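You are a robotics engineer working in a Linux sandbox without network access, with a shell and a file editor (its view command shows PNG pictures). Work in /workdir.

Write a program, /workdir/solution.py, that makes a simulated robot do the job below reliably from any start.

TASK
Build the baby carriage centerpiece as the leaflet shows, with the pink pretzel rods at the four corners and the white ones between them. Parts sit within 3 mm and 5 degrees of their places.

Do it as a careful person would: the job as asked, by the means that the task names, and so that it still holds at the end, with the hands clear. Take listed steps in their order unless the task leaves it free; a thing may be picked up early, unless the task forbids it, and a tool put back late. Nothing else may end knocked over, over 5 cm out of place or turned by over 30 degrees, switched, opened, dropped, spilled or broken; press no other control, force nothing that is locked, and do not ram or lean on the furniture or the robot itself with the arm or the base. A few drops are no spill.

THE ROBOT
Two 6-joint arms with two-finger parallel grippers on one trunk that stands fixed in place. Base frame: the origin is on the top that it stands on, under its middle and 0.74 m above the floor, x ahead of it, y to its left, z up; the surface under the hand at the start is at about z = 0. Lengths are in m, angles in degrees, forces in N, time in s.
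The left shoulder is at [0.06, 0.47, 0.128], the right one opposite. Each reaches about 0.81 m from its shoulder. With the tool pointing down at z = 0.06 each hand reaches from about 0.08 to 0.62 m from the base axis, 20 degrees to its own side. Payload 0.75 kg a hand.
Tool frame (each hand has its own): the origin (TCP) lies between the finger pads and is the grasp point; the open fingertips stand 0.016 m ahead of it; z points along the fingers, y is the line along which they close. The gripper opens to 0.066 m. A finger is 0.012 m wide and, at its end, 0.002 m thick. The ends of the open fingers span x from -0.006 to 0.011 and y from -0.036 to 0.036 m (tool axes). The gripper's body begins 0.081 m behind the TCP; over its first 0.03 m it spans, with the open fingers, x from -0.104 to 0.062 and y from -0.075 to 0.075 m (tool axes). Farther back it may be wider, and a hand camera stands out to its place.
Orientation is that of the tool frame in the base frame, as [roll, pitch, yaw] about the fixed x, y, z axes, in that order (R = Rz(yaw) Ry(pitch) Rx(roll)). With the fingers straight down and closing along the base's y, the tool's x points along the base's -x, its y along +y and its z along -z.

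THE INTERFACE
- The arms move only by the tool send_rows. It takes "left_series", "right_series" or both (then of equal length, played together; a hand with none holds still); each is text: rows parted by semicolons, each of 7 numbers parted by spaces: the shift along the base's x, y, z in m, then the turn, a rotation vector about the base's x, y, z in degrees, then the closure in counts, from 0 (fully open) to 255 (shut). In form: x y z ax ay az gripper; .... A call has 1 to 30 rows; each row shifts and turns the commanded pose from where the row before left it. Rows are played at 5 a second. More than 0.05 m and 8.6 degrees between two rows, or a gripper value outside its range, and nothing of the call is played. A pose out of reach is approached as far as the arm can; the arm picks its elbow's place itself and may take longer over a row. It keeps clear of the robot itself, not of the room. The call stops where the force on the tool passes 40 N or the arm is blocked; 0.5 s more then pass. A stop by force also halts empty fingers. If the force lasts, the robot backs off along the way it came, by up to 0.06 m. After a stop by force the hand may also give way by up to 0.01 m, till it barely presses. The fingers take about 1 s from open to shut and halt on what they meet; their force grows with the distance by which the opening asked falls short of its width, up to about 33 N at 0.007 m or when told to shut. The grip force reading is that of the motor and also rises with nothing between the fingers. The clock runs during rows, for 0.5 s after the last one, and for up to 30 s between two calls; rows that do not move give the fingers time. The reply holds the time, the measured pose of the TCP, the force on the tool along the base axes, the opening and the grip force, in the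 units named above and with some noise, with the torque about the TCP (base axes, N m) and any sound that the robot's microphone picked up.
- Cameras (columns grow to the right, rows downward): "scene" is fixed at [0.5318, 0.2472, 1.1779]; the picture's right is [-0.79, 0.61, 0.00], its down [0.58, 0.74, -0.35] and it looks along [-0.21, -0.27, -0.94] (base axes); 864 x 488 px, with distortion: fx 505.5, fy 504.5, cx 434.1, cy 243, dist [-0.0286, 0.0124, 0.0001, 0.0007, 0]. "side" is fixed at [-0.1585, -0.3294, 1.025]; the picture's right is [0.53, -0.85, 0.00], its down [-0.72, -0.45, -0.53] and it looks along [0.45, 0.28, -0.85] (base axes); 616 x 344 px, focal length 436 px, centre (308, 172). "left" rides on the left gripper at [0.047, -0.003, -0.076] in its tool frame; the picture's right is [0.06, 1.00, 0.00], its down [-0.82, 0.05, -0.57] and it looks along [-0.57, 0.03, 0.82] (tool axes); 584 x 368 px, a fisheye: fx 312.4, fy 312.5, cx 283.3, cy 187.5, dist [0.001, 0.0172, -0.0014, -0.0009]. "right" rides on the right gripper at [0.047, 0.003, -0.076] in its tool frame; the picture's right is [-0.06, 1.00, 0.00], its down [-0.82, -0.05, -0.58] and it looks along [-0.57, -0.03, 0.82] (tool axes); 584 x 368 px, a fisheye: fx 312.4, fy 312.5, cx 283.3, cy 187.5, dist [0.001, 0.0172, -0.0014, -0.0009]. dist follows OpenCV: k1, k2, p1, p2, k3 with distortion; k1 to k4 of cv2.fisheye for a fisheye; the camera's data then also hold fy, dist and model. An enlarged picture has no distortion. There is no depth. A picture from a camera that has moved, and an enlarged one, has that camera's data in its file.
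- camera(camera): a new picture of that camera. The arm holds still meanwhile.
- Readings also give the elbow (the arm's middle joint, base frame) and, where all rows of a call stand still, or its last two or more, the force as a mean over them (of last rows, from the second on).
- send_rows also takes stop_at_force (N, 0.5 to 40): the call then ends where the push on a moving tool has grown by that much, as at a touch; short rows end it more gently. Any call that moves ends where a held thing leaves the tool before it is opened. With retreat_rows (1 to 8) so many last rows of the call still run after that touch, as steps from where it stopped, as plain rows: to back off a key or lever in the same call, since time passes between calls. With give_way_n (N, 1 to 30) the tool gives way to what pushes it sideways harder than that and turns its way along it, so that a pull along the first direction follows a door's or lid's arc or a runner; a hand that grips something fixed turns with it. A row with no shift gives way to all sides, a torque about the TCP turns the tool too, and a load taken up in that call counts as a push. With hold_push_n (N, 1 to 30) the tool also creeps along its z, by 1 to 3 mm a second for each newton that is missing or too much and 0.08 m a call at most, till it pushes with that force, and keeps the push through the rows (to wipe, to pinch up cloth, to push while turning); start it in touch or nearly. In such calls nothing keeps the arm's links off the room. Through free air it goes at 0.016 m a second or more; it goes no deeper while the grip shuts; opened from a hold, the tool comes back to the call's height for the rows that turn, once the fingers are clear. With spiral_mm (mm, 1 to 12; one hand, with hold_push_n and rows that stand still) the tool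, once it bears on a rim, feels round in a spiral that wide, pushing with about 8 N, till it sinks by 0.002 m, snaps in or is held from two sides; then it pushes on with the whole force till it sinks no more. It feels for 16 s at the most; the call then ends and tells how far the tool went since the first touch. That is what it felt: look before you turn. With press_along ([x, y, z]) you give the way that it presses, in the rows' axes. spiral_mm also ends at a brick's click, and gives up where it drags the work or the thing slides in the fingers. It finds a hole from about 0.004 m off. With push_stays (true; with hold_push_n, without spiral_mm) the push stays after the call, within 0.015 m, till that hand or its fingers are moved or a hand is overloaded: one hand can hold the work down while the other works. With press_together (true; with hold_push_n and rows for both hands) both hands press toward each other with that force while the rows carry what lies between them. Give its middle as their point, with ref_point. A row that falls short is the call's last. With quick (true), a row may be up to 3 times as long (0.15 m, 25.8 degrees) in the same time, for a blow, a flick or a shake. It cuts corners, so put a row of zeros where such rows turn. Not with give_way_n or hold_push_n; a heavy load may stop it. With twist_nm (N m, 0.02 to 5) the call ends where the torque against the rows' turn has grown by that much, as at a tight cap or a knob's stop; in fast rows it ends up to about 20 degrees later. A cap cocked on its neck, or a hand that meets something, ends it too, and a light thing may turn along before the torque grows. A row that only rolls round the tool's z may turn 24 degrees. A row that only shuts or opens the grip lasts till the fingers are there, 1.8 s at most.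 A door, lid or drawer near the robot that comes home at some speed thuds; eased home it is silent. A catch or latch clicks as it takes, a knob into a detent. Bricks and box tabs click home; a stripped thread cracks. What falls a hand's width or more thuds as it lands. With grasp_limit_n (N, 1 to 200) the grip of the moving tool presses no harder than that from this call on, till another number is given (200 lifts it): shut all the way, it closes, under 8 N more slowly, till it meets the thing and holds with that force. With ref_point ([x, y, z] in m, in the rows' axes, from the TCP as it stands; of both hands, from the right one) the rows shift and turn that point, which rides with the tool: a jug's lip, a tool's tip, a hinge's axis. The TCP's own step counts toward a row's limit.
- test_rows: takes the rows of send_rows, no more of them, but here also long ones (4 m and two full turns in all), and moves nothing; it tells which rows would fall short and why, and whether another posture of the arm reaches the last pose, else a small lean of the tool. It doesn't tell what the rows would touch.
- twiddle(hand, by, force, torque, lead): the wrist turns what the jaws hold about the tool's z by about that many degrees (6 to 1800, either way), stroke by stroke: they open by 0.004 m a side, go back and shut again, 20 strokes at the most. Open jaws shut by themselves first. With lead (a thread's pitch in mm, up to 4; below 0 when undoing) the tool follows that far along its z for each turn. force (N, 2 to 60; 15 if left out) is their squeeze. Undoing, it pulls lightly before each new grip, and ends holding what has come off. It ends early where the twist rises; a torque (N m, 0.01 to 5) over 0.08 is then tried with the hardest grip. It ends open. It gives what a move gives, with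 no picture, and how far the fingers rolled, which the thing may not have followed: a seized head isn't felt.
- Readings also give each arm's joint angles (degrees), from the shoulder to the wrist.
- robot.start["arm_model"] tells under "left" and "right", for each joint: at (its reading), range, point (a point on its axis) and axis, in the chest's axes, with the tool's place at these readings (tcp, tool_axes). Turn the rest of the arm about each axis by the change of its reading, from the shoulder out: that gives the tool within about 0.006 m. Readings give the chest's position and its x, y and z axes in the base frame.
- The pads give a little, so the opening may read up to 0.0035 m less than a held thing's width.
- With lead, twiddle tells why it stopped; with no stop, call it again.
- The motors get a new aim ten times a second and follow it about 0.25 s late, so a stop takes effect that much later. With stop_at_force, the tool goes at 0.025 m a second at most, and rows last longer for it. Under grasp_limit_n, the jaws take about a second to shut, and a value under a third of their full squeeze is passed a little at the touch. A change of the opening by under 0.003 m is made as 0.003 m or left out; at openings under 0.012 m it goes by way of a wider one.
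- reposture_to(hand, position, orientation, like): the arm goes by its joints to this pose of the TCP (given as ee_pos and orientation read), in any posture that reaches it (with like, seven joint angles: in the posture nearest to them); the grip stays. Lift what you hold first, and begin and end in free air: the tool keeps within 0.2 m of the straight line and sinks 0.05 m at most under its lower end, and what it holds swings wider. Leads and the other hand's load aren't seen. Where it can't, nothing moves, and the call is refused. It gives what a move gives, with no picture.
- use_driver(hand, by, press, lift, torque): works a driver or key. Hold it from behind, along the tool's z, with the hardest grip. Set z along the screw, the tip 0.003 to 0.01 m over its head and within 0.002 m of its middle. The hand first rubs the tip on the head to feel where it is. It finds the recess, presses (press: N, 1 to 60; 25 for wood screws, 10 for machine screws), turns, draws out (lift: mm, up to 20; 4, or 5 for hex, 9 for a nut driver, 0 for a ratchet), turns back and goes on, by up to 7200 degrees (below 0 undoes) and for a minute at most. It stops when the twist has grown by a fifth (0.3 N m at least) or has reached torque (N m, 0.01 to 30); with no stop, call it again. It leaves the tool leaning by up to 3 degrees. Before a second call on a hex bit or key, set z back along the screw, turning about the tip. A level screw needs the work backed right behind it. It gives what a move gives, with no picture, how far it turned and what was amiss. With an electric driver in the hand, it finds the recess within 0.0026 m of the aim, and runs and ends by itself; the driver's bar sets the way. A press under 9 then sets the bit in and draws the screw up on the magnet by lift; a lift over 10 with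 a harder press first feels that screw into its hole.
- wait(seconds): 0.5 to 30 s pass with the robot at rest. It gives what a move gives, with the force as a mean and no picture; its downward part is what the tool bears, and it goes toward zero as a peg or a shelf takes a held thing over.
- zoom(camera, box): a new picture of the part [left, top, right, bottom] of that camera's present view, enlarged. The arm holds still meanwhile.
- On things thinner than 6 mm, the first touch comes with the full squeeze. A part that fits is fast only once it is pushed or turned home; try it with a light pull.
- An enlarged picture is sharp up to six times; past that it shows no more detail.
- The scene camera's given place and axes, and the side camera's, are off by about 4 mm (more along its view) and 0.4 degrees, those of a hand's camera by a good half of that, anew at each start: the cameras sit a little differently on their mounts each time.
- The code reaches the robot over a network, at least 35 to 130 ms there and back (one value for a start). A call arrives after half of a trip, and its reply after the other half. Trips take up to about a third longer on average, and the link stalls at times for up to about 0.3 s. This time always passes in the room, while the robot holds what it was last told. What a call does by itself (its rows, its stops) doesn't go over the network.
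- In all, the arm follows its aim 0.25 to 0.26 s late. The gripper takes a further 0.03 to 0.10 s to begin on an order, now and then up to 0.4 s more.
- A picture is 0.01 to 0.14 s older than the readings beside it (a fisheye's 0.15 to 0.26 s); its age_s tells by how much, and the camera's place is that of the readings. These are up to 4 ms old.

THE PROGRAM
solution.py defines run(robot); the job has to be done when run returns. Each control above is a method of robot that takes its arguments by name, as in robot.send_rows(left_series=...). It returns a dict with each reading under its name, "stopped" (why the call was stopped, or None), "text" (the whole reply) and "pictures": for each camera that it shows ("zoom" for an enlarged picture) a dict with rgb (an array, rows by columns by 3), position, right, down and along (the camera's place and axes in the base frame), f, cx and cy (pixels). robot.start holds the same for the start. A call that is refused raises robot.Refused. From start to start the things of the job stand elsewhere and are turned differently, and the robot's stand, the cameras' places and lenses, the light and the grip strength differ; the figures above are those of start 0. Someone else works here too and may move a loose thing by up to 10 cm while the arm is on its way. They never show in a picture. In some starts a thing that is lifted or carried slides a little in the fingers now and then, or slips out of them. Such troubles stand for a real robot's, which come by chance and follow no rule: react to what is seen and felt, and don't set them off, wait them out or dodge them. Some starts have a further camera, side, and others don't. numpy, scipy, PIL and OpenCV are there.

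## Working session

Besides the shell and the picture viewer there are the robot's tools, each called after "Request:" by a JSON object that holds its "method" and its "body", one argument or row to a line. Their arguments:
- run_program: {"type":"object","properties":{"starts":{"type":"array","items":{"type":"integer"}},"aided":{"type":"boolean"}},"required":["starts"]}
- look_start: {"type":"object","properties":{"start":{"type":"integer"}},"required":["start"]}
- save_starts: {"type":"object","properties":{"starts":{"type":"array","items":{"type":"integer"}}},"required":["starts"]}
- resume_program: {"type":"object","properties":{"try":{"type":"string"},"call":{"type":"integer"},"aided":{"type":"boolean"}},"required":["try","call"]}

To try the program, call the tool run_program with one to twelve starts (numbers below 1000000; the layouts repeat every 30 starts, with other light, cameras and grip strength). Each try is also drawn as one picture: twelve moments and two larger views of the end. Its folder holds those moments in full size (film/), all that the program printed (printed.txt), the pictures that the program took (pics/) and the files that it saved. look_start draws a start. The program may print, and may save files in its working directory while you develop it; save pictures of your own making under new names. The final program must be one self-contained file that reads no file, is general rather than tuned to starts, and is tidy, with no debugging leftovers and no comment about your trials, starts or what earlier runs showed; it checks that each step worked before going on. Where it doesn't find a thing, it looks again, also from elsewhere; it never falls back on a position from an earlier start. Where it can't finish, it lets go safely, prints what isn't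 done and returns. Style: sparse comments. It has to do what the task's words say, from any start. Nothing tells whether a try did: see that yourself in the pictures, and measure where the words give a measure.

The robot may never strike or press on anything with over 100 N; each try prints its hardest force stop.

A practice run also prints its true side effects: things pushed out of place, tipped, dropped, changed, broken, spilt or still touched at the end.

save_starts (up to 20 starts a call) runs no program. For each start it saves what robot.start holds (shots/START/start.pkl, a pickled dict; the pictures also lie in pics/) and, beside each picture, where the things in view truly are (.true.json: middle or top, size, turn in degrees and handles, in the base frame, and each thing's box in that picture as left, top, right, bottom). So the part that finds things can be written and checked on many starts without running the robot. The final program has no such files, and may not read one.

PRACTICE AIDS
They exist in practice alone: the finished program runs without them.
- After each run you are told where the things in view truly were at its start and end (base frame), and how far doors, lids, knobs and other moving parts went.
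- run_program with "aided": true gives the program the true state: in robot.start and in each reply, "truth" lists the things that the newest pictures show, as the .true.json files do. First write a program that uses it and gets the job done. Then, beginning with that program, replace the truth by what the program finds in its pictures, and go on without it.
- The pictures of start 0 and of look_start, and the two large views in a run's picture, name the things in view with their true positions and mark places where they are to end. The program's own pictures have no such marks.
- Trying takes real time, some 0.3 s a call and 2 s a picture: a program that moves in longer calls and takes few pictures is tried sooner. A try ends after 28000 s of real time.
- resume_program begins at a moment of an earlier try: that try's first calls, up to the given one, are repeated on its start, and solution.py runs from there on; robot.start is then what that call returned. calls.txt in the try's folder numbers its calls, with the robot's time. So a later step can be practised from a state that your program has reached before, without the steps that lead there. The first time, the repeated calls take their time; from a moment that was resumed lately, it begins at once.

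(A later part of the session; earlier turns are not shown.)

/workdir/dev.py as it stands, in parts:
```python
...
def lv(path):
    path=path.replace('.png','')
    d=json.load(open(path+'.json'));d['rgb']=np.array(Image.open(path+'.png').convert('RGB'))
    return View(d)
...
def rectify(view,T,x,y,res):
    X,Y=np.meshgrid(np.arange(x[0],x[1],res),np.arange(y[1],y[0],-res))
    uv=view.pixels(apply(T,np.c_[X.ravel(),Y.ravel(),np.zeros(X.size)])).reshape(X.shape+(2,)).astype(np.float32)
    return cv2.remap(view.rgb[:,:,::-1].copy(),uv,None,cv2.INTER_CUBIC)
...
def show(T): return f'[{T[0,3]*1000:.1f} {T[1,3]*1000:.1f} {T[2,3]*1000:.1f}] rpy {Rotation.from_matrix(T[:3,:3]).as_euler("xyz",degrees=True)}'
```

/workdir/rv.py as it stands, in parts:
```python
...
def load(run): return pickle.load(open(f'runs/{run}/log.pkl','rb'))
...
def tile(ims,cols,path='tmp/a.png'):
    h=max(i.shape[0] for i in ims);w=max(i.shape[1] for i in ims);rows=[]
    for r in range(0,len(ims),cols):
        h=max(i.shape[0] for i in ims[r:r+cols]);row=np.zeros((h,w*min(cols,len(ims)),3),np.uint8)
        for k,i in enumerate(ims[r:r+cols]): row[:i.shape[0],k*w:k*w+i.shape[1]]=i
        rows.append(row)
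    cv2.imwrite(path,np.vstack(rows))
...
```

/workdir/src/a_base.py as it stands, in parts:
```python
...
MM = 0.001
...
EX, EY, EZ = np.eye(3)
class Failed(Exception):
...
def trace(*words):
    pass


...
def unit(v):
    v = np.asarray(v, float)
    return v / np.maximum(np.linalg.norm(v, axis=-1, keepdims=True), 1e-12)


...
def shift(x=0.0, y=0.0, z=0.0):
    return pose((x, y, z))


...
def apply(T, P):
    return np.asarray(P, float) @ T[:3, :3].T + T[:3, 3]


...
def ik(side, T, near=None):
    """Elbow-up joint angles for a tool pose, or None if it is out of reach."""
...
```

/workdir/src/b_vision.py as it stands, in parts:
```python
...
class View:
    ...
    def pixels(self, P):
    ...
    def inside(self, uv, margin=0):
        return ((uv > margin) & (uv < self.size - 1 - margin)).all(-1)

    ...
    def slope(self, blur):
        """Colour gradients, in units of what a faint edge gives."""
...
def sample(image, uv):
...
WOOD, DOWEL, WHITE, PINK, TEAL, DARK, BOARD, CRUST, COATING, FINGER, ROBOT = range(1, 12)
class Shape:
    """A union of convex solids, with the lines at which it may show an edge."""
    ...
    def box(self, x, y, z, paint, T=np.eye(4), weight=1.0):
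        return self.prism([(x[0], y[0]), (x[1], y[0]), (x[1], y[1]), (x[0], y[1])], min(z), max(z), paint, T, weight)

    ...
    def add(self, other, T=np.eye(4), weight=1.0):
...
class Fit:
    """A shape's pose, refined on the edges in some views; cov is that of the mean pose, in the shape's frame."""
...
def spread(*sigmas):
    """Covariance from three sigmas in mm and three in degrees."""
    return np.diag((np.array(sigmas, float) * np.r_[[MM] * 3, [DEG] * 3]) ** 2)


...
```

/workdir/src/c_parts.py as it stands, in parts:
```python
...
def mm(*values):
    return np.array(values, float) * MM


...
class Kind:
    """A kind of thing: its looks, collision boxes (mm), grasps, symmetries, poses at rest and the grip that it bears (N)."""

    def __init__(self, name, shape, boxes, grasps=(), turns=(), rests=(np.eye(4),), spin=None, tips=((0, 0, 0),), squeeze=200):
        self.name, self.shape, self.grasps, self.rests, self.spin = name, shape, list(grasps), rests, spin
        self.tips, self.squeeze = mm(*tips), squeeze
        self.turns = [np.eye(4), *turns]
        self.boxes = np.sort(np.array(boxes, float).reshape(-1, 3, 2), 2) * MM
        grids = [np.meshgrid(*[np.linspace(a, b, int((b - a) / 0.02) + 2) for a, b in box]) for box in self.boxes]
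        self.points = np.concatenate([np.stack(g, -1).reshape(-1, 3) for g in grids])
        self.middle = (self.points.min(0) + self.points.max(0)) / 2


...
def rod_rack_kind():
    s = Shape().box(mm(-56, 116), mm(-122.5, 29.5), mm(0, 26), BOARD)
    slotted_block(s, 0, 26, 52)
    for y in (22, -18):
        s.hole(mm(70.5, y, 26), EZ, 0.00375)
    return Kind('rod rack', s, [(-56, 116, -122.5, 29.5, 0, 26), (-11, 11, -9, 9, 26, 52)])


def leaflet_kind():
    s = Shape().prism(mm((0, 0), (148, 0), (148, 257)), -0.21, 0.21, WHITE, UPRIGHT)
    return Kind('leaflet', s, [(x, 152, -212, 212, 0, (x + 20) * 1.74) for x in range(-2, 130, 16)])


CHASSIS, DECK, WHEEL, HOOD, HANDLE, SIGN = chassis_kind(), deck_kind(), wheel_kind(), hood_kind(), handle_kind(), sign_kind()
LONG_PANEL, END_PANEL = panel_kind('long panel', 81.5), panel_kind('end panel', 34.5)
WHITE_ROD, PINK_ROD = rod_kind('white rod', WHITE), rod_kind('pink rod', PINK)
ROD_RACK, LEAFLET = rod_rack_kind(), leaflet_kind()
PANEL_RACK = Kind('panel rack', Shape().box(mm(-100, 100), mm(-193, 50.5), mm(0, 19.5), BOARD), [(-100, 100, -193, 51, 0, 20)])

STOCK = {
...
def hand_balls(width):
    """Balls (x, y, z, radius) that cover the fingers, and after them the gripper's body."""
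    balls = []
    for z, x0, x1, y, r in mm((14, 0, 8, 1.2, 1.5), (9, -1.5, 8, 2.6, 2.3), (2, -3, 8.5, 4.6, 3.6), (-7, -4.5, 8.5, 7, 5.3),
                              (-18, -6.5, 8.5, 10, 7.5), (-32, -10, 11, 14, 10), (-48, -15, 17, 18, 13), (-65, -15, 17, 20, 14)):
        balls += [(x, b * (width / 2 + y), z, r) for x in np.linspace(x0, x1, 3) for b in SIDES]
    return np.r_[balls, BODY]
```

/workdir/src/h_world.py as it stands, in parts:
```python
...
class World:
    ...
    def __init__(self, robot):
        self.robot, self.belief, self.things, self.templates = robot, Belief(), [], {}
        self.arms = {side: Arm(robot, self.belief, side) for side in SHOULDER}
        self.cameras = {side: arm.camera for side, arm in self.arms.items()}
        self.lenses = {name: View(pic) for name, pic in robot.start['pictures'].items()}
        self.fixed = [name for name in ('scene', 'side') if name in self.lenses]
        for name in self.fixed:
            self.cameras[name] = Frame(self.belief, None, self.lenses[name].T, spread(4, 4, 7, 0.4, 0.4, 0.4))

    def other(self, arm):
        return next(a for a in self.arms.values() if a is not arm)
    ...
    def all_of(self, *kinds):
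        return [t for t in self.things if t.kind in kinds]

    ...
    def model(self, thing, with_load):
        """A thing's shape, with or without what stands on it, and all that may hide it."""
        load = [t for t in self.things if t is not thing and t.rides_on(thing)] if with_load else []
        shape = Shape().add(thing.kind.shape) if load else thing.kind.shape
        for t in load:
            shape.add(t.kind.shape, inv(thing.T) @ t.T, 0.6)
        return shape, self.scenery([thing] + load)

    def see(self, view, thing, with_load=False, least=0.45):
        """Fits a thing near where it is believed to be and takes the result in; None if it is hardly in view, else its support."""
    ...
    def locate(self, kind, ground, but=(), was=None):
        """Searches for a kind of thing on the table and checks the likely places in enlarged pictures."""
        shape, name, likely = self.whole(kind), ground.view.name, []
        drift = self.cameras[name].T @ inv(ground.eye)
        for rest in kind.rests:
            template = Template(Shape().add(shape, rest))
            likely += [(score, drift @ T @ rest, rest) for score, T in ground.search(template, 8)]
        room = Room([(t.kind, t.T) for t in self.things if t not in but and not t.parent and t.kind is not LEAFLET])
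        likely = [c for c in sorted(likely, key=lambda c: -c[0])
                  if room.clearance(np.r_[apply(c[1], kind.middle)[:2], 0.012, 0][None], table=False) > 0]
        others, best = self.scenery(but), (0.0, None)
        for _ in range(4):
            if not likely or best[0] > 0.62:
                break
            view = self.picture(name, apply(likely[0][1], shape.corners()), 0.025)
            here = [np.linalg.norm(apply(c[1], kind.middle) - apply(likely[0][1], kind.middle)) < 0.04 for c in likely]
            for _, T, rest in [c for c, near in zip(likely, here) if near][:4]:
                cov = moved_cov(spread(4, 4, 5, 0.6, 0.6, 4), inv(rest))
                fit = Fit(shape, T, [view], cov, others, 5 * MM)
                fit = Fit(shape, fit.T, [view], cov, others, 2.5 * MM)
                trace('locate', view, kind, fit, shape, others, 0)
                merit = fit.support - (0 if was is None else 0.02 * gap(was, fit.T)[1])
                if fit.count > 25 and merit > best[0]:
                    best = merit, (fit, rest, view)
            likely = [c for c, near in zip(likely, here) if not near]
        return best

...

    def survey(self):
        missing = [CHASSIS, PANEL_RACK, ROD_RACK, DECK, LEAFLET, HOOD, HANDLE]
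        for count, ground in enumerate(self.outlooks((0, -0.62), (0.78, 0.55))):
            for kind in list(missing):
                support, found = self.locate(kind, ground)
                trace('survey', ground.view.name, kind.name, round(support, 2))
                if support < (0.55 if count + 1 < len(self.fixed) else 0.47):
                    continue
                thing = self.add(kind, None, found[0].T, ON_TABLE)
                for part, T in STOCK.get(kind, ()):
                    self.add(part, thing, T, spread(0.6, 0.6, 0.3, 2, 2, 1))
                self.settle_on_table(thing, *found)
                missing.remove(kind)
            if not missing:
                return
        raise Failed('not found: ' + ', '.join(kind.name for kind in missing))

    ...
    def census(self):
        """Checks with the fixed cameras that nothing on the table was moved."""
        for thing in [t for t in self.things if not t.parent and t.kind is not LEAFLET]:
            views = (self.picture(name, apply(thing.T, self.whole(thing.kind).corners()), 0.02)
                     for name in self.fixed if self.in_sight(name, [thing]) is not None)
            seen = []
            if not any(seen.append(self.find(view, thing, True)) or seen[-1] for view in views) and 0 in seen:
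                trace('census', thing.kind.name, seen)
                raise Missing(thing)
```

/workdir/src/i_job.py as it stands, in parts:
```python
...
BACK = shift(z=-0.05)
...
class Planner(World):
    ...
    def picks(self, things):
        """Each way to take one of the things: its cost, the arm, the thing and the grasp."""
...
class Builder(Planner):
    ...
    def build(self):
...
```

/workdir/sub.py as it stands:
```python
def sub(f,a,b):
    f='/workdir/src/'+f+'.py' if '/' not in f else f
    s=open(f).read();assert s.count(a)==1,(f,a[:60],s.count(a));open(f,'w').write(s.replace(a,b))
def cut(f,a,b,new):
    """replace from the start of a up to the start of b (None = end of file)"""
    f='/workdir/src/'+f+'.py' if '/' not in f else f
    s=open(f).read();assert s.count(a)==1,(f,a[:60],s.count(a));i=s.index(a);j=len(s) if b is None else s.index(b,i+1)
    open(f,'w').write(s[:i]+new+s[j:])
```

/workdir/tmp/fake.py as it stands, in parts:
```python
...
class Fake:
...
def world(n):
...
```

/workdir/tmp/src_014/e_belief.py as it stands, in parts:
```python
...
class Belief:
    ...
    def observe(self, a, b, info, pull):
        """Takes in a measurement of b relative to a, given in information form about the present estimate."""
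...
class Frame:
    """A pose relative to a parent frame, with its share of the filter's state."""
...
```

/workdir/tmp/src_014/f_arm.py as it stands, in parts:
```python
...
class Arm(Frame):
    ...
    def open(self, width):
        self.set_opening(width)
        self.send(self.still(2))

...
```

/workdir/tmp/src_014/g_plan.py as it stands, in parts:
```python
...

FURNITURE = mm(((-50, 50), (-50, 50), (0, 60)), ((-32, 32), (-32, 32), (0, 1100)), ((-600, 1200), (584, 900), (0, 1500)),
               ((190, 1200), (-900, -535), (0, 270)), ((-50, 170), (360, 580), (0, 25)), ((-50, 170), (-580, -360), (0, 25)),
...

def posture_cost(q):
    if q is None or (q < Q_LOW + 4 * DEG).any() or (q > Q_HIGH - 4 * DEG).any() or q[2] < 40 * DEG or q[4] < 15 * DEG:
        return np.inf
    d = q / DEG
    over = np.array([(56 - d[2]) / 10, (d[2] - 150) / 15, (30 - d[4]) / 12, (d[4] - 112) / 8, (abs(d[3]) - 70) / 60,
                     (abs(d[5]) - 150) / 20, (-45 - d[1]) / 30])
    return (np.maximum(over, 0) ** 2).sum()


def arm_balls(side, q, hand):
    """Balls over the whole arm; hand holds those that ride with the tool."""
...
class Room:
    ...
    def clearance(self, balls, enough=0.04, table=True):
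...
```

```bash
cd /workdir && cat > tmp/t8.py <<'EOF'
from fake import *
for n in (12,13,18):
    w=world(n);h=w.all_of(HANDLE)[0]
    print(n,show(h.T),'mid',apply(h.T,HANDLE.middle),'grip',apply(h.T,mm(22,0,70)), 'rack',show(w.all_of(ROD_RACK)[0].T))
    for c,a,t,g in w.picks([h])[:5]: print('   ',round(c,2),a.side,g.width,HANDLE.grasps.index(g),(h.T@g.T)[:3,2])
    room=w.room(w.arms['right'],[h],alone=True)
    o=[]
    for k,g in enumerate(HANDLE.grasps):
        T=h.T@g.T;qs=[ik('right',X) for X in(T,T@BACK,shift(z=.04)@T)];c=max(map(posture_cost,qs))
        if c<20: o.append((k,int(g.width*1000),round(c,1),[round(room.clearance(arm_balls('right',q,hand_balls(g.opening)),.01)*1000,1) for q in qs]))
    print(*o[:60],sep=' ')
EOF
./py tmp/t8.py 2>&1 | sed 's/np.float64//g;s/[()]//g' | cut -c1-1500; ./py - <<'EOF'
from dev import *
ims=[]
for n in (12,13,18):
    d=json.load(open(glob.glob(f'shots/{n}/pics/*scene.true.json')[0]));L=d if isinstance(d,list) else d.get('things',d)
    t=[t for t in L if 'handle' in t['name']][0];print(t)
    b=t['box'];cx,cy=(b[0]+b[2])//2,(b[1]+b[3])//2
    im=cv2.imread(glob.glob(f'shots/{n}/pics/*scene.png')[0]);im=cv2.copyMakeBorder(im,120,120,120,120,0)
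    ims.append(cv2.resize(im[cy+10:cy+230,cx+10:cx+230],None,fx=2.2,fy=2.2,interpolation=cv2.INTER_CUBIC))
cv2.imwrite('tmp/a.png',np.hstack(ims))
EOF
```

```text
12 [359.8 -515.9 3.0] rpy [  0.   68.5 166. ] mid [ 0.32 -0.51  0.01] grip [ 0.29 -0.5   0.01] rack [280.0 -336.0 0.0] rpy [  0.   0. -64.]
1, 54, 0.0, [-47.2, -47.1, -47.2] 2, 54, 0.8, [-34.6, -31.2, -34.6] 3, 54, 0.2, [-39.3, -35.8, -39.3] 6, 54, 4.8, [-33.3, -46.4, -33.3] 23, 54, 0.0, [-55.2, -58.6, -55.2] 25, 54, 0.0, [-61.4, -67.7, -61.4] 27, 16, 0.0, [-82.9, -99.1, -82.9] 28, 16, 0.5, [-49.7, -47.8, -49.7] 29, 16, 0.4, [-69.7, -61.7, -69.7] 30, 16, 1.3, [-29.9, -11.4, -19.4] 31, 16, 1.4, [-62.0, -45.3, -62.0] 32, 16, 0.1, [-29.5, -23.3, -29.5] 33, 16, 0.9, [-27.3, -22.9, -22.9] 34, 16, 0.0, [-26.8, -32.6, -26.8] 36, 16, 0.0, [-110.4, -107.4, -110.4] 37, 16, 0.0, [-109.2, -122.3, -109.2] 38, 16, 0.0, [-76.8, -79.1, -63.9] 39, 16, 0.0, [-100.4, -96.3, -100.4] 40, 16, 0.0, [-25.6, -24.9, -25.0] 41, 16, 0.0, [-72.9, -72.8, -72.9] 42, 16, 0.0, [-26.2, -14.6, -13.2] 43, 16, 0.0, [-29.6, -16.9, -29.6] 44, 16, 0.0, [-27.0, -17.4, -26.4] 45, 16, 0.0, [-27.6, -17.1, -27.1] 46, 16, 0.0, [-152.9, -148.4, -130.8] 47, 16, 0.0, [-157.0, -153.2, -134.9] 48, 16, 0.0, [-97.9, -99.3, -82.1] 49, 16, 0.0, [-118.3, -139.6, -118.3] 50, 16, 0.0, [-34.5, -39.6, -34.5] 51, 16, 0.0, [-84.8, -89.8, -84.8] 52, 16, 0.0, [-9.5, 9.9, -2.0] 53, 16, 0.0, [-43.6, -31.8, -43.6] 54, 16, 0.0, [-14.4, 5.7, -6.8] 55, 16, 0.0, [-9.5, 10.0, -6.1] 56, 16, 0.0, [-169.6, -176.9, -150.4] 57, 16, 0.0, [-166.5, -174.0, -153.5] 58, 16, 0.0, [-113.4, -132.7, -113.4] 59, 16, 0.0, [-119.4, -143.2, -126.4] 60, 16, 0.0, [-43.0, -51.7, -43.0] 61, 16, 0.0, [-93.5, -102.3, -93.5] 62, 16, 0.0, [-9.7, -1.4, -9.7] 63, 16, 0.0, [-53.9, -45.6, -53.9] 64, 16, 0.0, [-15
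13 [216.0 -474.7 3.0] rpy [ 0.  68.5 97. ] mid [ 0.21 -0.43  0.01] grip [ 0.21 -0.4   0.01] rack [344.0 -326.0 0.0] rpy [  0.   0. -96.]
0, 54, 0.1, [-26.7, -4.1, -3.9] 1, 54, 0.1, [-25.7, -3.5, -3.8] 2, 54, 0.0, [-23.0, -9.6, -7.8] 3, 54, 0.0, [-22.7, -8.5, -6.9] 4, 54, 0.0, [-27.5, -17.8, -23.7] 5, 54, 0.0, [-21.9, -15.3, -12.4] 6, 54, 0.0, [-27.9, -29.4, -27.4] 7, 54, 0.2, [-27.3, -30.0, -27.3] 8, 54, 0.0, [-29.3, -17.1, -29.3] 9, 54, 0.5, [-22.1, -22.9, -22.1] 10, 54, 0.0, [-56.6, -38.3, -31.5] 11, 54, 0.9, [-31.9, -17.5, -31.9] 12, 54, 0.0, [-90.9, -85.2, -50.9] 14, 54, 0.0, [-116.9, -122.6, -76.9] 16, 54, 0.2, [-136.7, -152.6, -96.7] 22, 54, 0.2, [-27.5, -2.7, -3.7] 23, 54, 0.3, [-14.5, -21.6, -7.5] 24, 54, 0.2, [-21.1, -47.0, -21.1] 25, 54, 0.2, [-32.1, -58.0, -32.1] 26, 16, 1.4, [-26.3, -40.3, -26.3] 27, 16, 1.6, [-37.9, -47.3, -37.9] 28, 16, 0.4, [-19.9, -7.9, 0.6] 29, 16, 0.4, [-14.6, -27.0, -14.6] 30, 16, 0.0, [-24.6, -7.5, -11.2] 31, 16, 0.0, [-16.5, -10.0, -16.5] 32, 16, 0.0, [-33.0, -31.2, -25.7] 33, 16, 0.0, [-33.1, -31.1, -26.0] 34, 16, 0.0, [-44.5, -38.3, -43.7] 35, 16, 0.0, [-38.9, -43.9, -36.9] 38, 16, 1.3, [-22.4, -33.7, -20.7] 39, 16, 1.4, [-46.0, -47.7, -46.0] 40, 16, 0.1, [-23.7, -0.7, -0.9] 41, 16, 0.4, [-35.0, -26.9, -35.0] 42, 16, 0.0, [-30.5, -16.6, -17.6] 43, 16, 1.0, [-30.5, -16.9, -16.2] 44, 16, 0.0, [-28.1, -15.8, -28.1] 48, 16, 1.8, [-16.6, -30.3, -15.7] 49, 16, 2.0, [-65.3, -76.3, -65.3] 50, 16, 0.2, [-23.8, -21.4, -9.0] 51, 16, 0.3, [-29.0, -26.5, -29.0] 52, 16, 0.0, [-21.8, -13.1, -11.5] 53, 16, 0.1, [-24.0, -13.7, -13.2] 54, 16, 0.0, [-28.8, -15.7, -22.9] 55, 16, 0.2, [-28.4
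18 [213.9 -510.0 3.0] rpy [ 0.  68.5  0. ] mid [ 0.26 -0.51  0.01] grip [ 0.29 -0.51  0.01] rack [310.0 -323.0 0.0] rpy [  0.   0. -94.]
0, 54, 0.0, [-56.0, -56.0, -56.0] 1, 54, 1.0, [-56.0, -56.0, -56.0] 2, 54, 0.0, [-56.0, -56.0, -56.0] 4, 54, 0.0, [-56.0, -56.0, -56.0] 6, 54, 0.0, [-56.0, -56.0, -56.0] 8, 54, 0.0, [-56.0, -56.0, -56.0] 10, 54, 0.3, [-56.6, -56.0, -56.0] 22, 54, 0.1, [-56.0, -56.0, -56.0] 23, 54, 0.4, [-56.0, -56.0, -56.0] 26, 16, 0.0, [-8.0, -0.8, 2.5] 27, 16, 0.0, [-15.5, -16.1, -13.4] 28, 16, 0.0, [-42.9, -25.8, -42.9] 29, 16, 0.0, [-3.9, 10.0, -3.9] 30, 16, 0.0, [-87.5, -87.5, -87.5] 31, 16, 0.0, [-38.5, -38.5, -38.5] 32, 16, 0.0, [-122.9, -140.0, -122.9] 33, 16, 0.0, [-91.3, -95.1, -78.0] 34, 16, 0.0, [-155.8, -153.4, -134.6] 35, 16, 0.0, [-151.7, -148.0, -129.8] 36, 16, 0.0, [-19.1, -24.9, -12.7] 37, 16, 0.0, [-23.2, -26.6, -20.6] 38, 16, 0.0, [-42.9, -25.8, -42.9] 39, 16, 0.0, [-3.9, -1.7, -3.9] 40, 16, 0.0, [-87.5, -87.5, -87.5] 41, 16, 0.0, [-38.5, -38.5, -38.5] 42, 16, 0.0, [-122.9, -129.8, -122.9] 43, 16, 0.0, [-91.3, -90.3, -78.0] 44, 16, 0.0, [-142.2, -141.1, -126.3] 45, 16, 0.0, [-137.7, -141.1, -117.6] 47, 16, 0.1, [-37.7, -29.5, -25.1] 48, 16, 0.6, [-42.9, -25.8, -42.9] 49, 16, 0.5, [-28.9, -20.6, -22.3] 50, 16, 1.4, [-80.6, -59.9, -80.6] 51, 16, 1.5, [-38.5, -38.5, -38.5] 52, 16, 0.1, [-95.1, -78.4, -95.1] 54, 16, 0.0, [-96.0, -125.0, -112.3] 56, 16, 0.9, [-42.0, -25.8, -42.0] 57, 16, 0.8, [-44.9, -30.0, -44.9] 62, 16, 0.9, [-69.9, -53.1, -69.9] 63, 16, 1.0, [-62.9, -48.2, -62.9] 64, 16, 0.0, [-92.9, -78.6, -102.3] 65, 16, 0.0, [-77.6, -71.3, -84.7] 66, 7, 0.0, [-76.0, -76.0
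{'name': 'carriage handle', 'centre': [0.32, -0.506, 0.005], 'size': [0.034, 0.054, 0.078], 'yaw': 166.0, 'tilt': 68, 'foot_top_z': [-0.025, 0.035], 'box': [623, 232, 648, 267]}
{'name': 'carriage handle', 'centre': [0.211, -0.434, 0.019], 'size': [0.034, 0.054, 0.078], 'yaw': 97.0, 'tilt': 93, 'foot_top_z': [0.0, 0.038], 'box': [616, 183, 654, 216]}
{'name': 'carriage handle', 'centre': [0.255, -0.51, 0.005], 'size': [0.034, 0.054, 0.078], 'yaw': 0.0, 'tilt': 68, 'foot_top_z': [-0.025, 0.035], 'box': [569, 146, 603, 181]}
```

View /workdir/tmp/a.png

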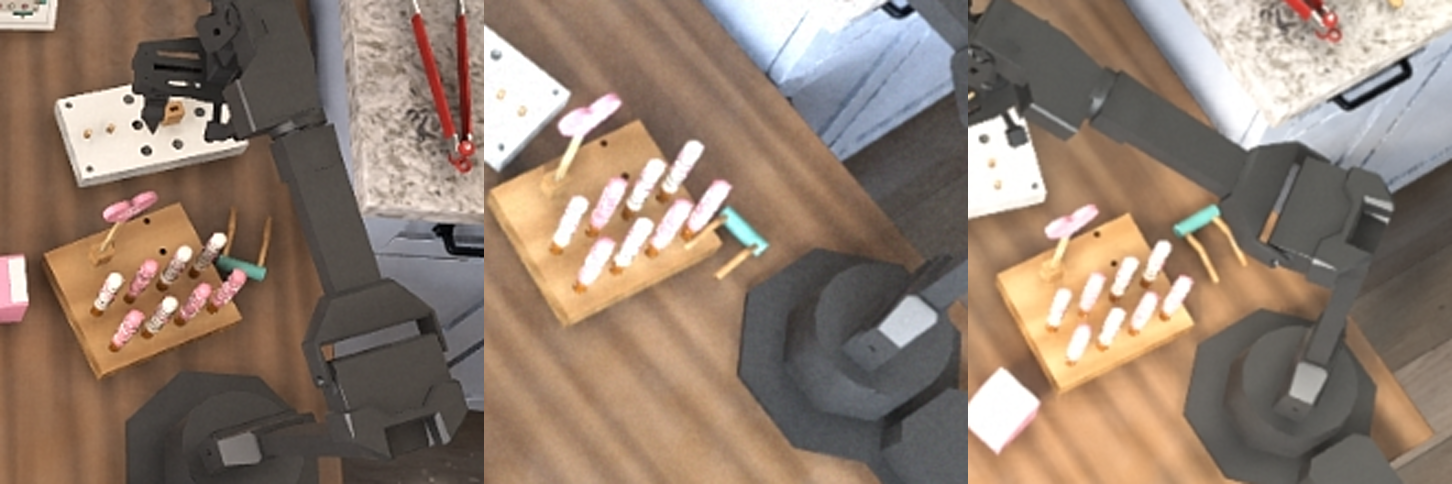

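```bash
cd /workdir && ls shots | tr '\n' ' '; ./py - <<'EOF'
from dev import *
ims=[]
for n in sorted(map(int,os.listdir('shots')))[:20]:
    v=lv(glob.glob(f'shots/{n}/pics/*scene.png')[0])
    x,y,res=(0.0,0.62),(-0.75,-0.45),0.002
    im=rectify(v,shift(z=0.0),x,y,res)
    for yy in(-.55,-.6,-.65): u=int((y[1]-yy)/res);im[u,::4]=(0,0,255)
    im2=rectify(v,shift(z=0.23),x,y,res)
    for yy in(-.55,-.6,-.65): u=int((y[1]-yy)/res);im2[u,::4]=(0,0,255)
    for I in(im,im2): I[::4,100]=(0,0,255)
    cv2.putText(im,str(n),(3,14),0,.5,(0,255,255),2);ims.append(np.vstack([im,im2]))
from rv import tile
tile(ims,5)
EOF
```

```text
0 1 10 11 12 13 14 15 16 17 18 19 2 3 4 5 6 7 8 9 
```

View /workdir/tmp/a.png

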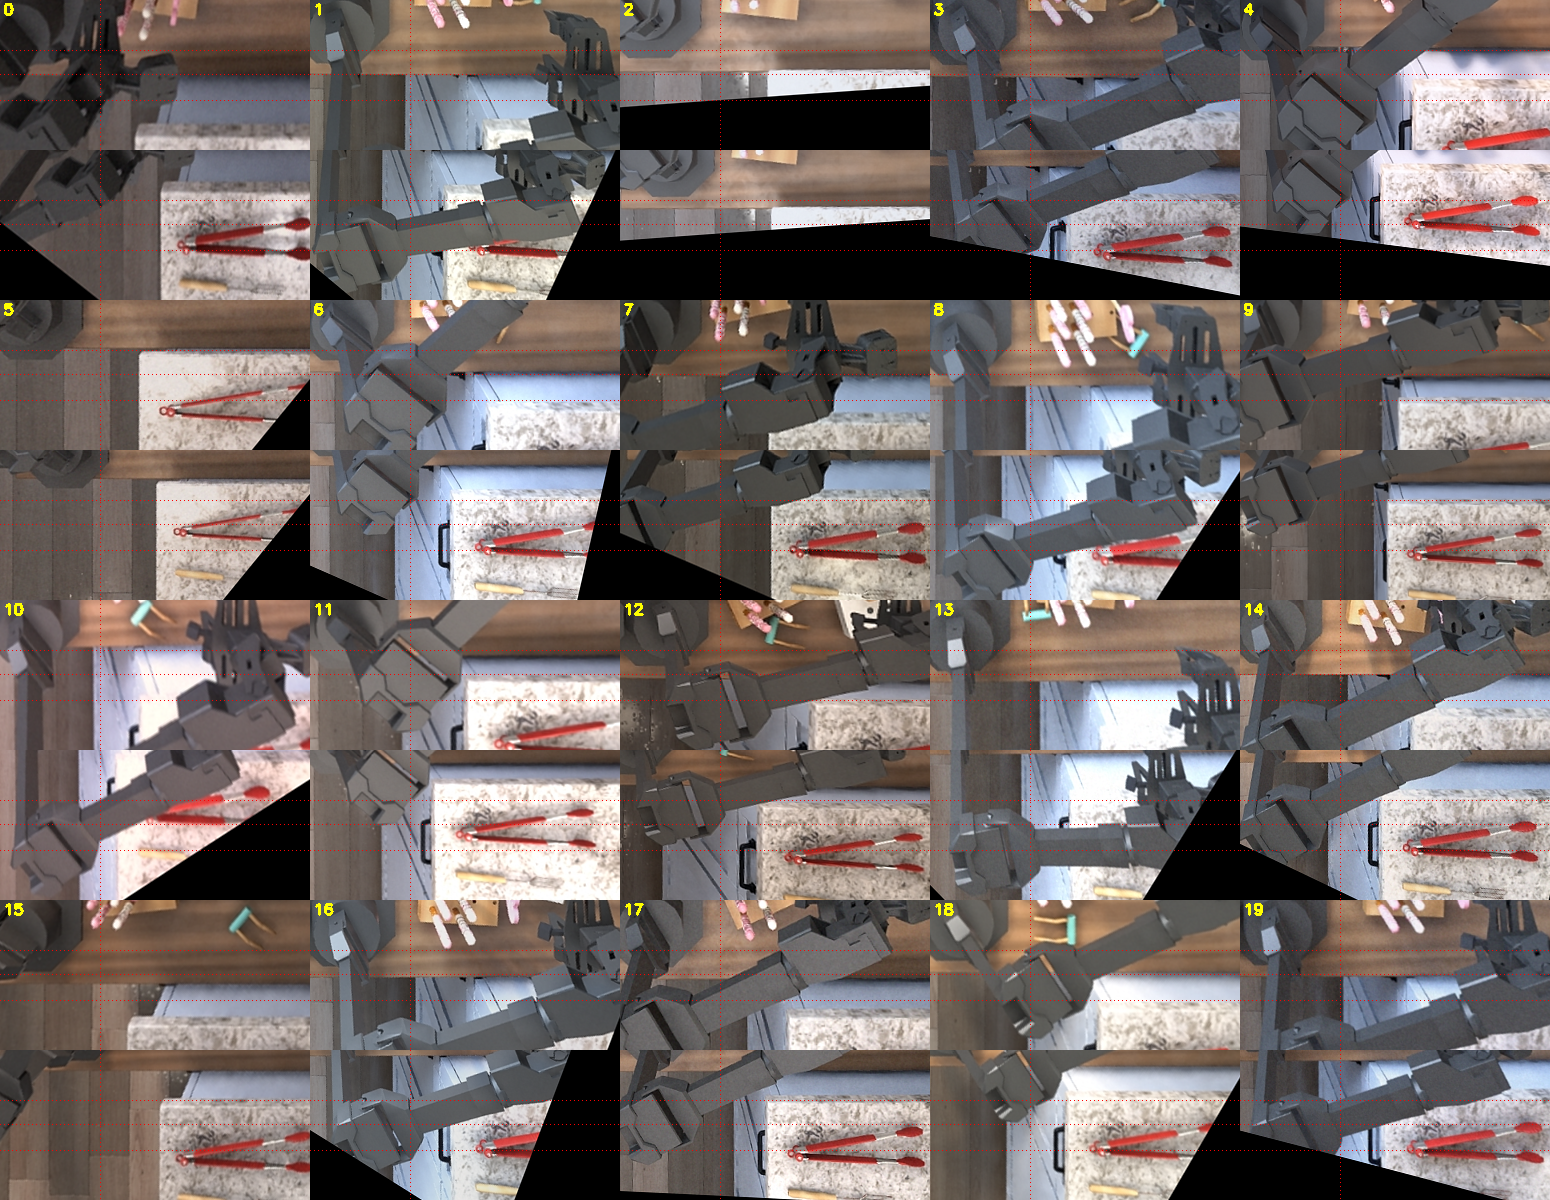

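```bash
cd /workdir && cat > tmp/t9.py <<'EOF'
from dev import *
def lines(v,ys,z,xs):
    X,Y=np.meshgrid(xs,ys,indexing='ij');P=np.c_[X.ravel(),Y.ravel(),np.broadcast_to(z,X.shape).ravel()]
    uv=v.pixels(P);t=unit(v.pixels(P+1e-4*EX)-uv);gx,gy=(sample(g,uv) for g in v.slope(1.0))
    ac,al=gy*t[:,:1]-gx*t[:,1:],gx*t[:,:1]+gy*t[:,1:]
    g=np.maximum((ac**2).sum(1)-3*(al**2).sum(1),0)*v.inside(uv,3)
    return (g/(g+20)).reshape(X.shape).mean(0)
if __name__=='__main__':
    acc=0;ds=np.arange(-.06,.06,.001);zs=np.arange(0,.26,.002);accl=0
    for n in range(20):
        o=[]
        for c in('scene','side'):
            f=glob.glob(f'shots/{n}/pics/*{c}.png')
            if not f: continue
            v=lv(f[0]);ys=np.arange(-.64,-.52,.001);s=lines(v,ys,0,np.arange(-.1,.7,.005));y=ys[s.argmax()]
            yl=np.arange(.56,.68,.001);sl=lines(v,yl,0,np.arange(-.1,.7,.005))
            o.append(f'{c} cam y{v.T[1,3]:.2f} right {y:.3f} ({s.max():.2f}) left {yl[sl.argmax()]:.3f} ({sl.max():.2f})')
            if s.max()>.2: acc=acc+np.array([lines(v,y+ds,z,np.arange(.33,.7,.005)) for z in zs])
        print(n,*o)
    im=cv2.resize((acc/acc.max()*2.5).clip(0,1)[::-1]*255,None,fx=4,fy=4).astype(np.uint8);cv2.imwrite('tmp/a.png',im)
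    m=(acc==ndimage.maximum_filter(acc,9))
    for i,j in sorted(zip(*np.nonzero(m)),key=lambda p:-acc[p])[:6]: print(f'z {zs[i]:.3f} d {ds[j]:.3f} {acc[i,j]:.1f}')
EOF
rm -f tmp/a.png; ./py tmp/t9.py
```

```text
0 scene cam y0.25 right -0.599 (0.46) left 0.597 (0.11) side cam y-0.33 right -0.605 (0.41) left 0.600 (0.78)
1 scene cam y0.14 right -0.598 (0.62) left 0.599 (0.47) side cam y-1.19 right -0.607 (0.51) left 0.580 (0.74)
2 scene cam y-0.41 right -0.591 (0.73) left 0.605 (0.84) side cam y-0.97 right -0.601 (0.50) left 0.596 (0.70)
3 scene cam y-0.00 right -0.603 (0.44) left 0.599 (0.83) side cam y0.57 right -0.589 (0.49) left 0.605 (0.46)
4 scene cam y0.05 right -0.543 (0.48) left 0.648 (0.65) side cam y-0.82 right -0.640 (0.00) left 0.648 (0.67)
5 scene cam y-0.29 right -0.547 (0.62) left 0.651 (0.77) side cam y-1.67 right -0.564 (0.44) left 0.659 (0.56)
6 scene cam y-0.03 right -0.592 (0.58) left 0.610 (0.79) side cam y-0.90 right -0.560 (0.13) left 0.608 (0.62)
7 scene cam y0.09 right -0.603 (0.48) left 0.598 (0.16) side cam y-0.51 right -0.597 (0.45) left 0.597 (0.79)
8 scene cam y0.18 right -0.621 (0.49) left 0.579 (0.43) side cam y-1.14 right -0.613 (0.53) left 0.588 (0.76)
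9 scene cam y-0.11 right -0.602 (0.46) left 0.589 (0.76) side cam y-0.87 right -0.538 (0.40) left 0.586 (0.69)
10 scene cam y0.27 right -0.544 (0.40) left 0.562 (0.18) side cam y-0.41 right -0.543 (0.44) left 0.650 (0.70)
11 scene cam y-0.12 right -0.562 (0.50) left 0.653 (0.72) side cam y-1.08 right -0.532 (0.39) left 0.628 (0.64)
12 scene cam y-0.05 right -0.608 (0.31) left 0.588 (0.73) side cam y0.51 right -0.590 (0.68) left 0.570 (0.09)
13 scene cam y0.18 right -0.612 (0.65) left 0.591 (0.38) side cam y-1.00 right -0.596 (0.30) left 0.604 (0.77)
14 scene cam y0.06 right -0.598 (0.51) left 0.590 (0.64) side cam y-0.88 right -0.528 (0.42) left 0.609 (0.79)
15 scene cam y0.21 right -0.617 (0.70) left 0.578 (0.62) side cam y0.54 right -0.597 (0.49) left 0.588 (0.14)
16 scene cam y0.12 right -0.603 (0.47) left 0.594 (0.50) side cam y0.42 right -0.603 (0.64) left 0.594 (0.26)
17 scene cam y0.00 right -0.608 (0.53) left 0.594 (0.76) side cam y-0.65 right -0.563 (0.29) left 0.582 (0.77)
18 scene cam y0.14 right -0.595 (0.58) left 0.584 (0.27) side cam y0.51 right -0.602 (0.60) left 0.592 (0.08)
19 scene cam y0.04 right -0.603 (0.53) left 0.595 (0.69) side cam y-1.63 right -0.624 (0.53) left 0.585 (0.80)
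z 0.000 d 0.000 24.1
z 0.144 d 0.019 15.7
z 0.182 d 0.025 13.7
z 0.224 d -0.060 13.0
z 0.108 d 0.055 12.8
z 0.184 d -0.050 12.8
```

```bash
cd /workdir && cat > tmp/e3.py <<'EOF'
from sub import *
sub('c_parts','''CHASSIS, DECK, WHEEL, HOOD''','''def kitchen_kind(counter, wall):
    """The counter to the right and the wall to the left, given where each may begin (mm)."""
    s = Shape().box(mm(330, 900), mm(-1100, -573), mm(146, 182), COATING, weight=0)
    s.box(mm(-100, 750), mm(-598, 598), mm(-30, 0), BOARD, weight=0)
    s.lines += [(mm(x, y, z), mm(720, y, z), 1) for x, y, z in ((-50, -598, 0), (-50, 598, 0), (330, -573, 182), (330, -573, 146))]
    return Kind('kitchen', s, [(210, 1200, -900, counter, 0, 190), (190, 1200, -900, counter - 35, 0, 225), (-600, 1200, wall, 900, 0, 1500)],
                grid=1)


CHASSIS, DECK, WHEEL, HOOD''')
sub('c_parts','ROD_RACK, LEAFLET = rod_rack_kind(), leaflet_kind()','ROD_RACK, LEAFLET = rod_rack_kind(), leaflet_kind()\nKITCHEN, UNSEEN_KITCHEN = kitchen_kind(-570, 592), kitchen_kind(-515, 572)\nFIXTURES = LEAFLET, KITCHEN, UNSEEN_KITCHEN')
sub('c_parts','''spin=None, tips=((0, 0, 0),), squeeze=200):''','''spin=None, tips=((0, 0, 0),),
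                 squeeze=200, grid=0.02):''')
sub('c_parts','int((b - a) / 0.02) + 2','int((b - a) / grid) + 2')
cut('g_plan','FURNITURE = mm(','def posture_cost','''FURNITURE = mm(((-50, 50), (-50, 50), (0, 60)), ((-32, 32), (-32, 32), (0, 1100)), ((740, 1200), (-600, 600), (0, 150)),
               ((-50, 170), (360, 580), (0, 25)), ((-50, 170), (-580, -360), (0, 25)),
               ((-10, 130), (400, 540), (0, 170)), ((-10, 130), (-540, -400), (0, 170)))


''')
sub('h_world','''            self.cameras[name] = Frame(self.belief, None, self.lenses[name].T, spread(4, 4, 7, 0.4, 0.4, 0.4))
''','''            self.cameras[name] = Frame(self.belief, None, self.lenses[name].T, spread(4, 4, 7, 0.4, 0.4, 0.4))
        self.kitchen = self.add(UNSEEN_KITCHEN, None, np.eye(4), spread(0.1, 40, 0.5, 0.02, 0.02, 0.2))
''')
sub('h_world','not t.parent and t.kind is not LEAFLET])\n        likely','not t.parent and t.kind not in FIXTURES])\n        likely')
sub('h_world','for thing in [t for t in self.things if not t.parent and t.kind is not LEAFLET]:','for thing in [t for t in self.things if not t.parent and t.kind not in FIXTURES]:')
sub('h_world','''    def survey(self):
''','''    def survey_kitchen(self, view):
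        """Measures how the table, and with it the wall and the counter, stand to the robot."""
        shape, others = self.model(self.kitchen, False)
        camera = self.cameras[view.name]
        view.T, cov = camera.T, spread(0.1, 5, 7, 0.4, 0.4, 0.4)
        fits = [Fit(shape, shift(y=y), [view], cov, others, 8 * MM) for y in np.arange(-0.035, 0.07, 0.01)]
        best = max(fits, key=lambda f: f.support * f.count ** 0.2)
        trace('kitchen', view.name, best.T[1, 3] / MM, best.support, best.count, np.array([f.support for f in fits]))
        if best.support > 0.55 and best.count > 60:
            self.kitchen.kind, self.kitchen.local = KITCHEN, shift(y=best.T[1, 3])
            self.see(view, self.kitchen)

    def survey(self):
''')
sub('h_world','''            if not missing:
                return
        raise Failed('not found''','''            if self.kitchen.kind is UNSEEN_KITCHEN and ground.view.name in self.fixed:
                self.survey_kitchen(ground.view)
            if not missing:
                return
        raise Failed('not found''')
EOF
./py tmp/e3.py; cat > tmp/t10.py <<'EOF'
from fake import *
import dev
for n in range(20):
  for c in ('scene','side'):
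    w=Builder(Fake(n))
    if c not in w.lenses: continue
    Builder.build.__globals__['trace']=lambda what,*a: what=='kitchen' and print(n,*[np.round(x,2) if not isinstance(x,str) else x for x in a],end=' ')
    v=w.lenses[c];v.name=c;w.survey_kitchen(v);print(round(w.kitchen.T[1,3]*1000,1))
EOF
./py tmp/t10.py
```

```text
0 scene -3.73 0.76 83 [0.48 0.44 0.73 0.76 0.75 0.34 0.33 0.28 0.26 0.24 0.52] -15.2
0 side -1.37 0.83 107 [0.43 0.41 0.46 0.83 0.75 0.68 0.3  0.25 0.27 0.25 0.26] -15.9
1 scene 2.41 0.93 60 [0.3  0.31 0.33 0.92 0.93 0.25 0.22 0.45 0.36 0.45 0.49] 0.0
1 side -6.17 0.88 67 [0.55 0.83 0.86 0.88 0.48 0.47 0.45 0.45 0.41 0.27 0.23] -7.6
2 scene 4.06 0.84 141 [0.32 0.22 0.23 0.84 0.84 0.43 0.26 0.34 0.21 0.26 0.4 ] -0.5
2 side -10.95 0.84 59 [0.29 0.33 0.84 0.83 0.53 0.55 0.47 0.44 0.33 0.31 0.24] 0.0
3 scene -2.84 0.88 97 [0.36 0.33 0.46 0.88 0.78 0.23 0.28 0.3  0.21 0.32 0.32] -6.7
3 side 5.84 0.81 58 [0.29 0.29 0.36 0.61 0.81 0.8  0.56 0.52 0.42 0.42 0.36] 0.0
4 scene 52.43 0.76 133 [0.36 0.33 0.41 0.45 0.26 0.25 0.28 0.28 0.76 0.76 0.22] 59.4
4 side 36.13 0.87 21 [0.54 0.66 0.59 0.63 0.43 0.49 0.49 0.87 0.81 0.8  0.61] 0.0
5 scene 52.18 0.85 115 [0.34 0.31 0.29 0.28 0.24 0.29 0.22 0.29 0.83 0.85 0.84] 46.6
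5 side 46.96 0.77 49 [0.4  0.4  0.37 0.39 0.39 0.32 0.62 0.77 0.77 0.68 0.64] 0.0
6 scene 1.6 0.85 149 [0.26 0.27 0.27 0.6  0.85 0.83 0.16 0.13 0.31 0.31 0.23] -28.2
6 side -5.68 0.94 71 [0.39 0.42 0.44 0.94 0.74 0.72 0.58 0.49 0.4  0.41 0.4 ] -10.0
7 scene -3.78 0.78 61 [0.38 0.34 0.71 0.78 0.77 0.29 0.24 0.33 0.32 0.48 0.47] -18.6
7 side -0.58 0.77 86 [0.34 0.34 0.71 0.77 0.76 0.59 0.27 0.5  0.25 0.14 0.23] 0.8
8 scene -20.93 0.97 54 [0.3  0.97 0.97 0.29 0.39 0.47 0.29 0.22 0.23 0.19 0.18] 0.0
8 side -5.52 0.9 68 [0.33 0.55 0.88 0.9  0.55 0.27 0.46 0.47 0.37 0.4  0.24] -8.3
9 scene -11.92 0.85 155 [0.43 0.34 0.82 0.85 0.18 0.27 0.37 0.21 0.27 0.13 0.22] -37.3
9 side -7.85 0.87 66 [0.34 0.57 0.85 0.87 0.53 0.22 0.26 0.33 0.36 0.29 0.21] -11.9
10 scene 60.44 0.82 44 [0.23 0.26 0.19 0.15 0.12 0.07 0.31 0.26 0.79 0.81 0.82] 0.0
10 side 46.8 0.74 76 [0.47 0.46 0.42 0.36 0.36 0.31 0.29 0.28 0.74 0.72 0.48] 45.6
11 scene 38.85 0.73 126 [0.37 0.4  0.39 0.43 0.46 0.37 0.66 0.73 0.34 0.59 0.6 ] 52.1
11 side 30.17 0.85 88 [0.43 0.43 0.39 0.33 0.32 0.46 0.85 0.85 0.53 0.49 0.41] 31.0
12 scene -9.62 0.83 82 [0.31 0.38 0.83 0.67 0.23 0.19 0.48 0.46 0.49 0.57 0.37] -3.3
12 side -0.73 0.84 53 [0.32 0.37 0.37 0.84 0.83 0.79 0.81 0.48 0.48 0.49 0.48] 0.0
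13 scene -9.47 0.86 49 [0.26 0.73 0.73 0.86 0.21 0.49 0.5  0.36 0.33 0.35 0.32] 0.0
13 side -14.68 0.78 72 [0.32 0.37 0.78 0.76 0.62 0.62 0.57 0.29 0.27 0.35 0.32] -14.4
14 scene -5.92 0.81 112 [0.38 0.34 0.55 0.81 0.49 0.27 0.23 0.21 0.46 0.43 0.34] -15.6
14 side 1.19 0.95 63 [0.43 0.47 0.44 0.93 0.95 0.54 0.69 0.49 0.49 0.52 0.26] -11.2
15 scene -22.33 0.85 138 [0.25 0.85 0.85 0.26 0.26 0.21 0.35 0.37 0.37 0.34 0.31] -44.4
15 side -6.06 0.88 44 [0.44 0.44 0.87 0.88 0.72 0.73 0.52 0.54 0.55 0.54 0.52] 0.0
16 scene -6.05 0.97 53 [0.26 0.25 0.61 0.97 0.53 0.14 0.6  0.58 0.33 0.36 0.37] 0.0
16 side -7.18 0.75 92 [0.24 0.22 0.74 0.75 0.71 0.26 0.3  0.37 0.36 0.34 0.28] -12.2
17 scene -10.89 0.79 126 [0.4  0.37 0.58 0.79 0.6  0.27 0.32 0.34 0.34 0.36 0.33] -35.3
17 side -11.77 0.98 52 [0.51 0.75 0.98 0.97 0.71 0.39 0.49 0.34 0.5  0.17 0.17] 0.0
18 scene 0.73 0.73 66 [0.14 0.18 0.25 0.73 0.72 0.33 0.33 0.21 0.51 0.47 0.34] -28.0
18 side -5.14 0.88 47 [0.34 0.35 0.79 0.88 0.83 0.53 0.53 0.51 0.52 0.31 0.27] 0.0
19 scene -5.78 0.89 74 [0.28 0.28 0.59 0.89 0.89 0.21 0.28 0.27 0.16 0.38 0.37] -14.8
19 side 2.05 0.81 59 [0.72 0.69 0.74 0.79 0.81 0.64 0.55 0.54 0.33 0.36 0.4 ] 0.0
```

```bash
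cd /workdir && cat > tmp/e4.py <<'EOF'
from sub import *
cut('h_world','        if best.support > 0.55 and best.count > 60:','    def survey(self):','''        if best.support > 0.65 and best.count > 40:
            self.kitchen.kind, self.kitchen.local = KITCHEN, shift(y=best.T[1, 3])
            fit = Fit(shape, best.T, [view], cov, others, 3 * MM, self.kitchen.T)
            self.belief.observe(camera, self.kitchen, fit.info, fit.pull)

''')
EOF
./py tmp/e4.py; ./py tmp/t10.py | sed 's/\[.*\]//' | paste - - 
```

```text
0 scene -3.73 0.76 83  -14.1	0 side -1.37 0.83 107  -14.9
1 scene 2.41 0.93 60  1.8	1 side -6.17 0.88 67  -7.8
2 scene 4.06 0.84 141  -0.0	2 side -10.95 0.84 59  -14.0
3 scene -2.84 0.88 97  -5.6	3 side 5.84 0.81 58  0.8
4 scene 52.43 0.76 133  59.5	4 side 36.13 0.87 21  0.0
5 scene 52.18 0.85 115  46.9	5 side 46.96 0.77 49  35.9
6 scene 1.6 0.85 149  -25.4	6 side -5.68 0.94 71  -10.1
7 scene -3.78 0.78 61  -19.3	7 side -0.58 0.77 86  0.2
8 scene -20.93 0.97 54  -20.7	8 side -5.52 0.9 68  -7.4
9 scene -11.92 0.85 155  -37.9	9 side -7.85 0.87 66  -11.7
10 scene 60.44 0.82 44  50.9	10 side 46.8 0.74 76  45.6
11 scene 38.85 0.73 126  45.7	11 side 30.17 0.85 88  31.0
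12 scene -9.62 0.83 82  -5.6	12 side -0.73 0.84 53  -2.6
13 scene -9.47 0.86 49  -9.4	13 side -14.68 0.78 72  -14.4
14 scene -5.92 0.81 112  -17.2	14 side 1.19 0.95 63  -11.3
15 scene -22.33 0.85 138  -42.8	15 side -6.06 0.88 44  -8.7
16 scene -6.05 0.97 53  -6.7	16 side -7.18 0.75 92  -12.7
17 scene -10.89 0.79 126  -33.1	17 side -11.77 0.98 52  -9.1
18 scene 0.73 0.73 66  -28.0	18 side -5.14 0.88 47  -10.7
19 scene -5.78 0.89 74  -15.1	19 side 2.05 0.81 59  -1.1
```

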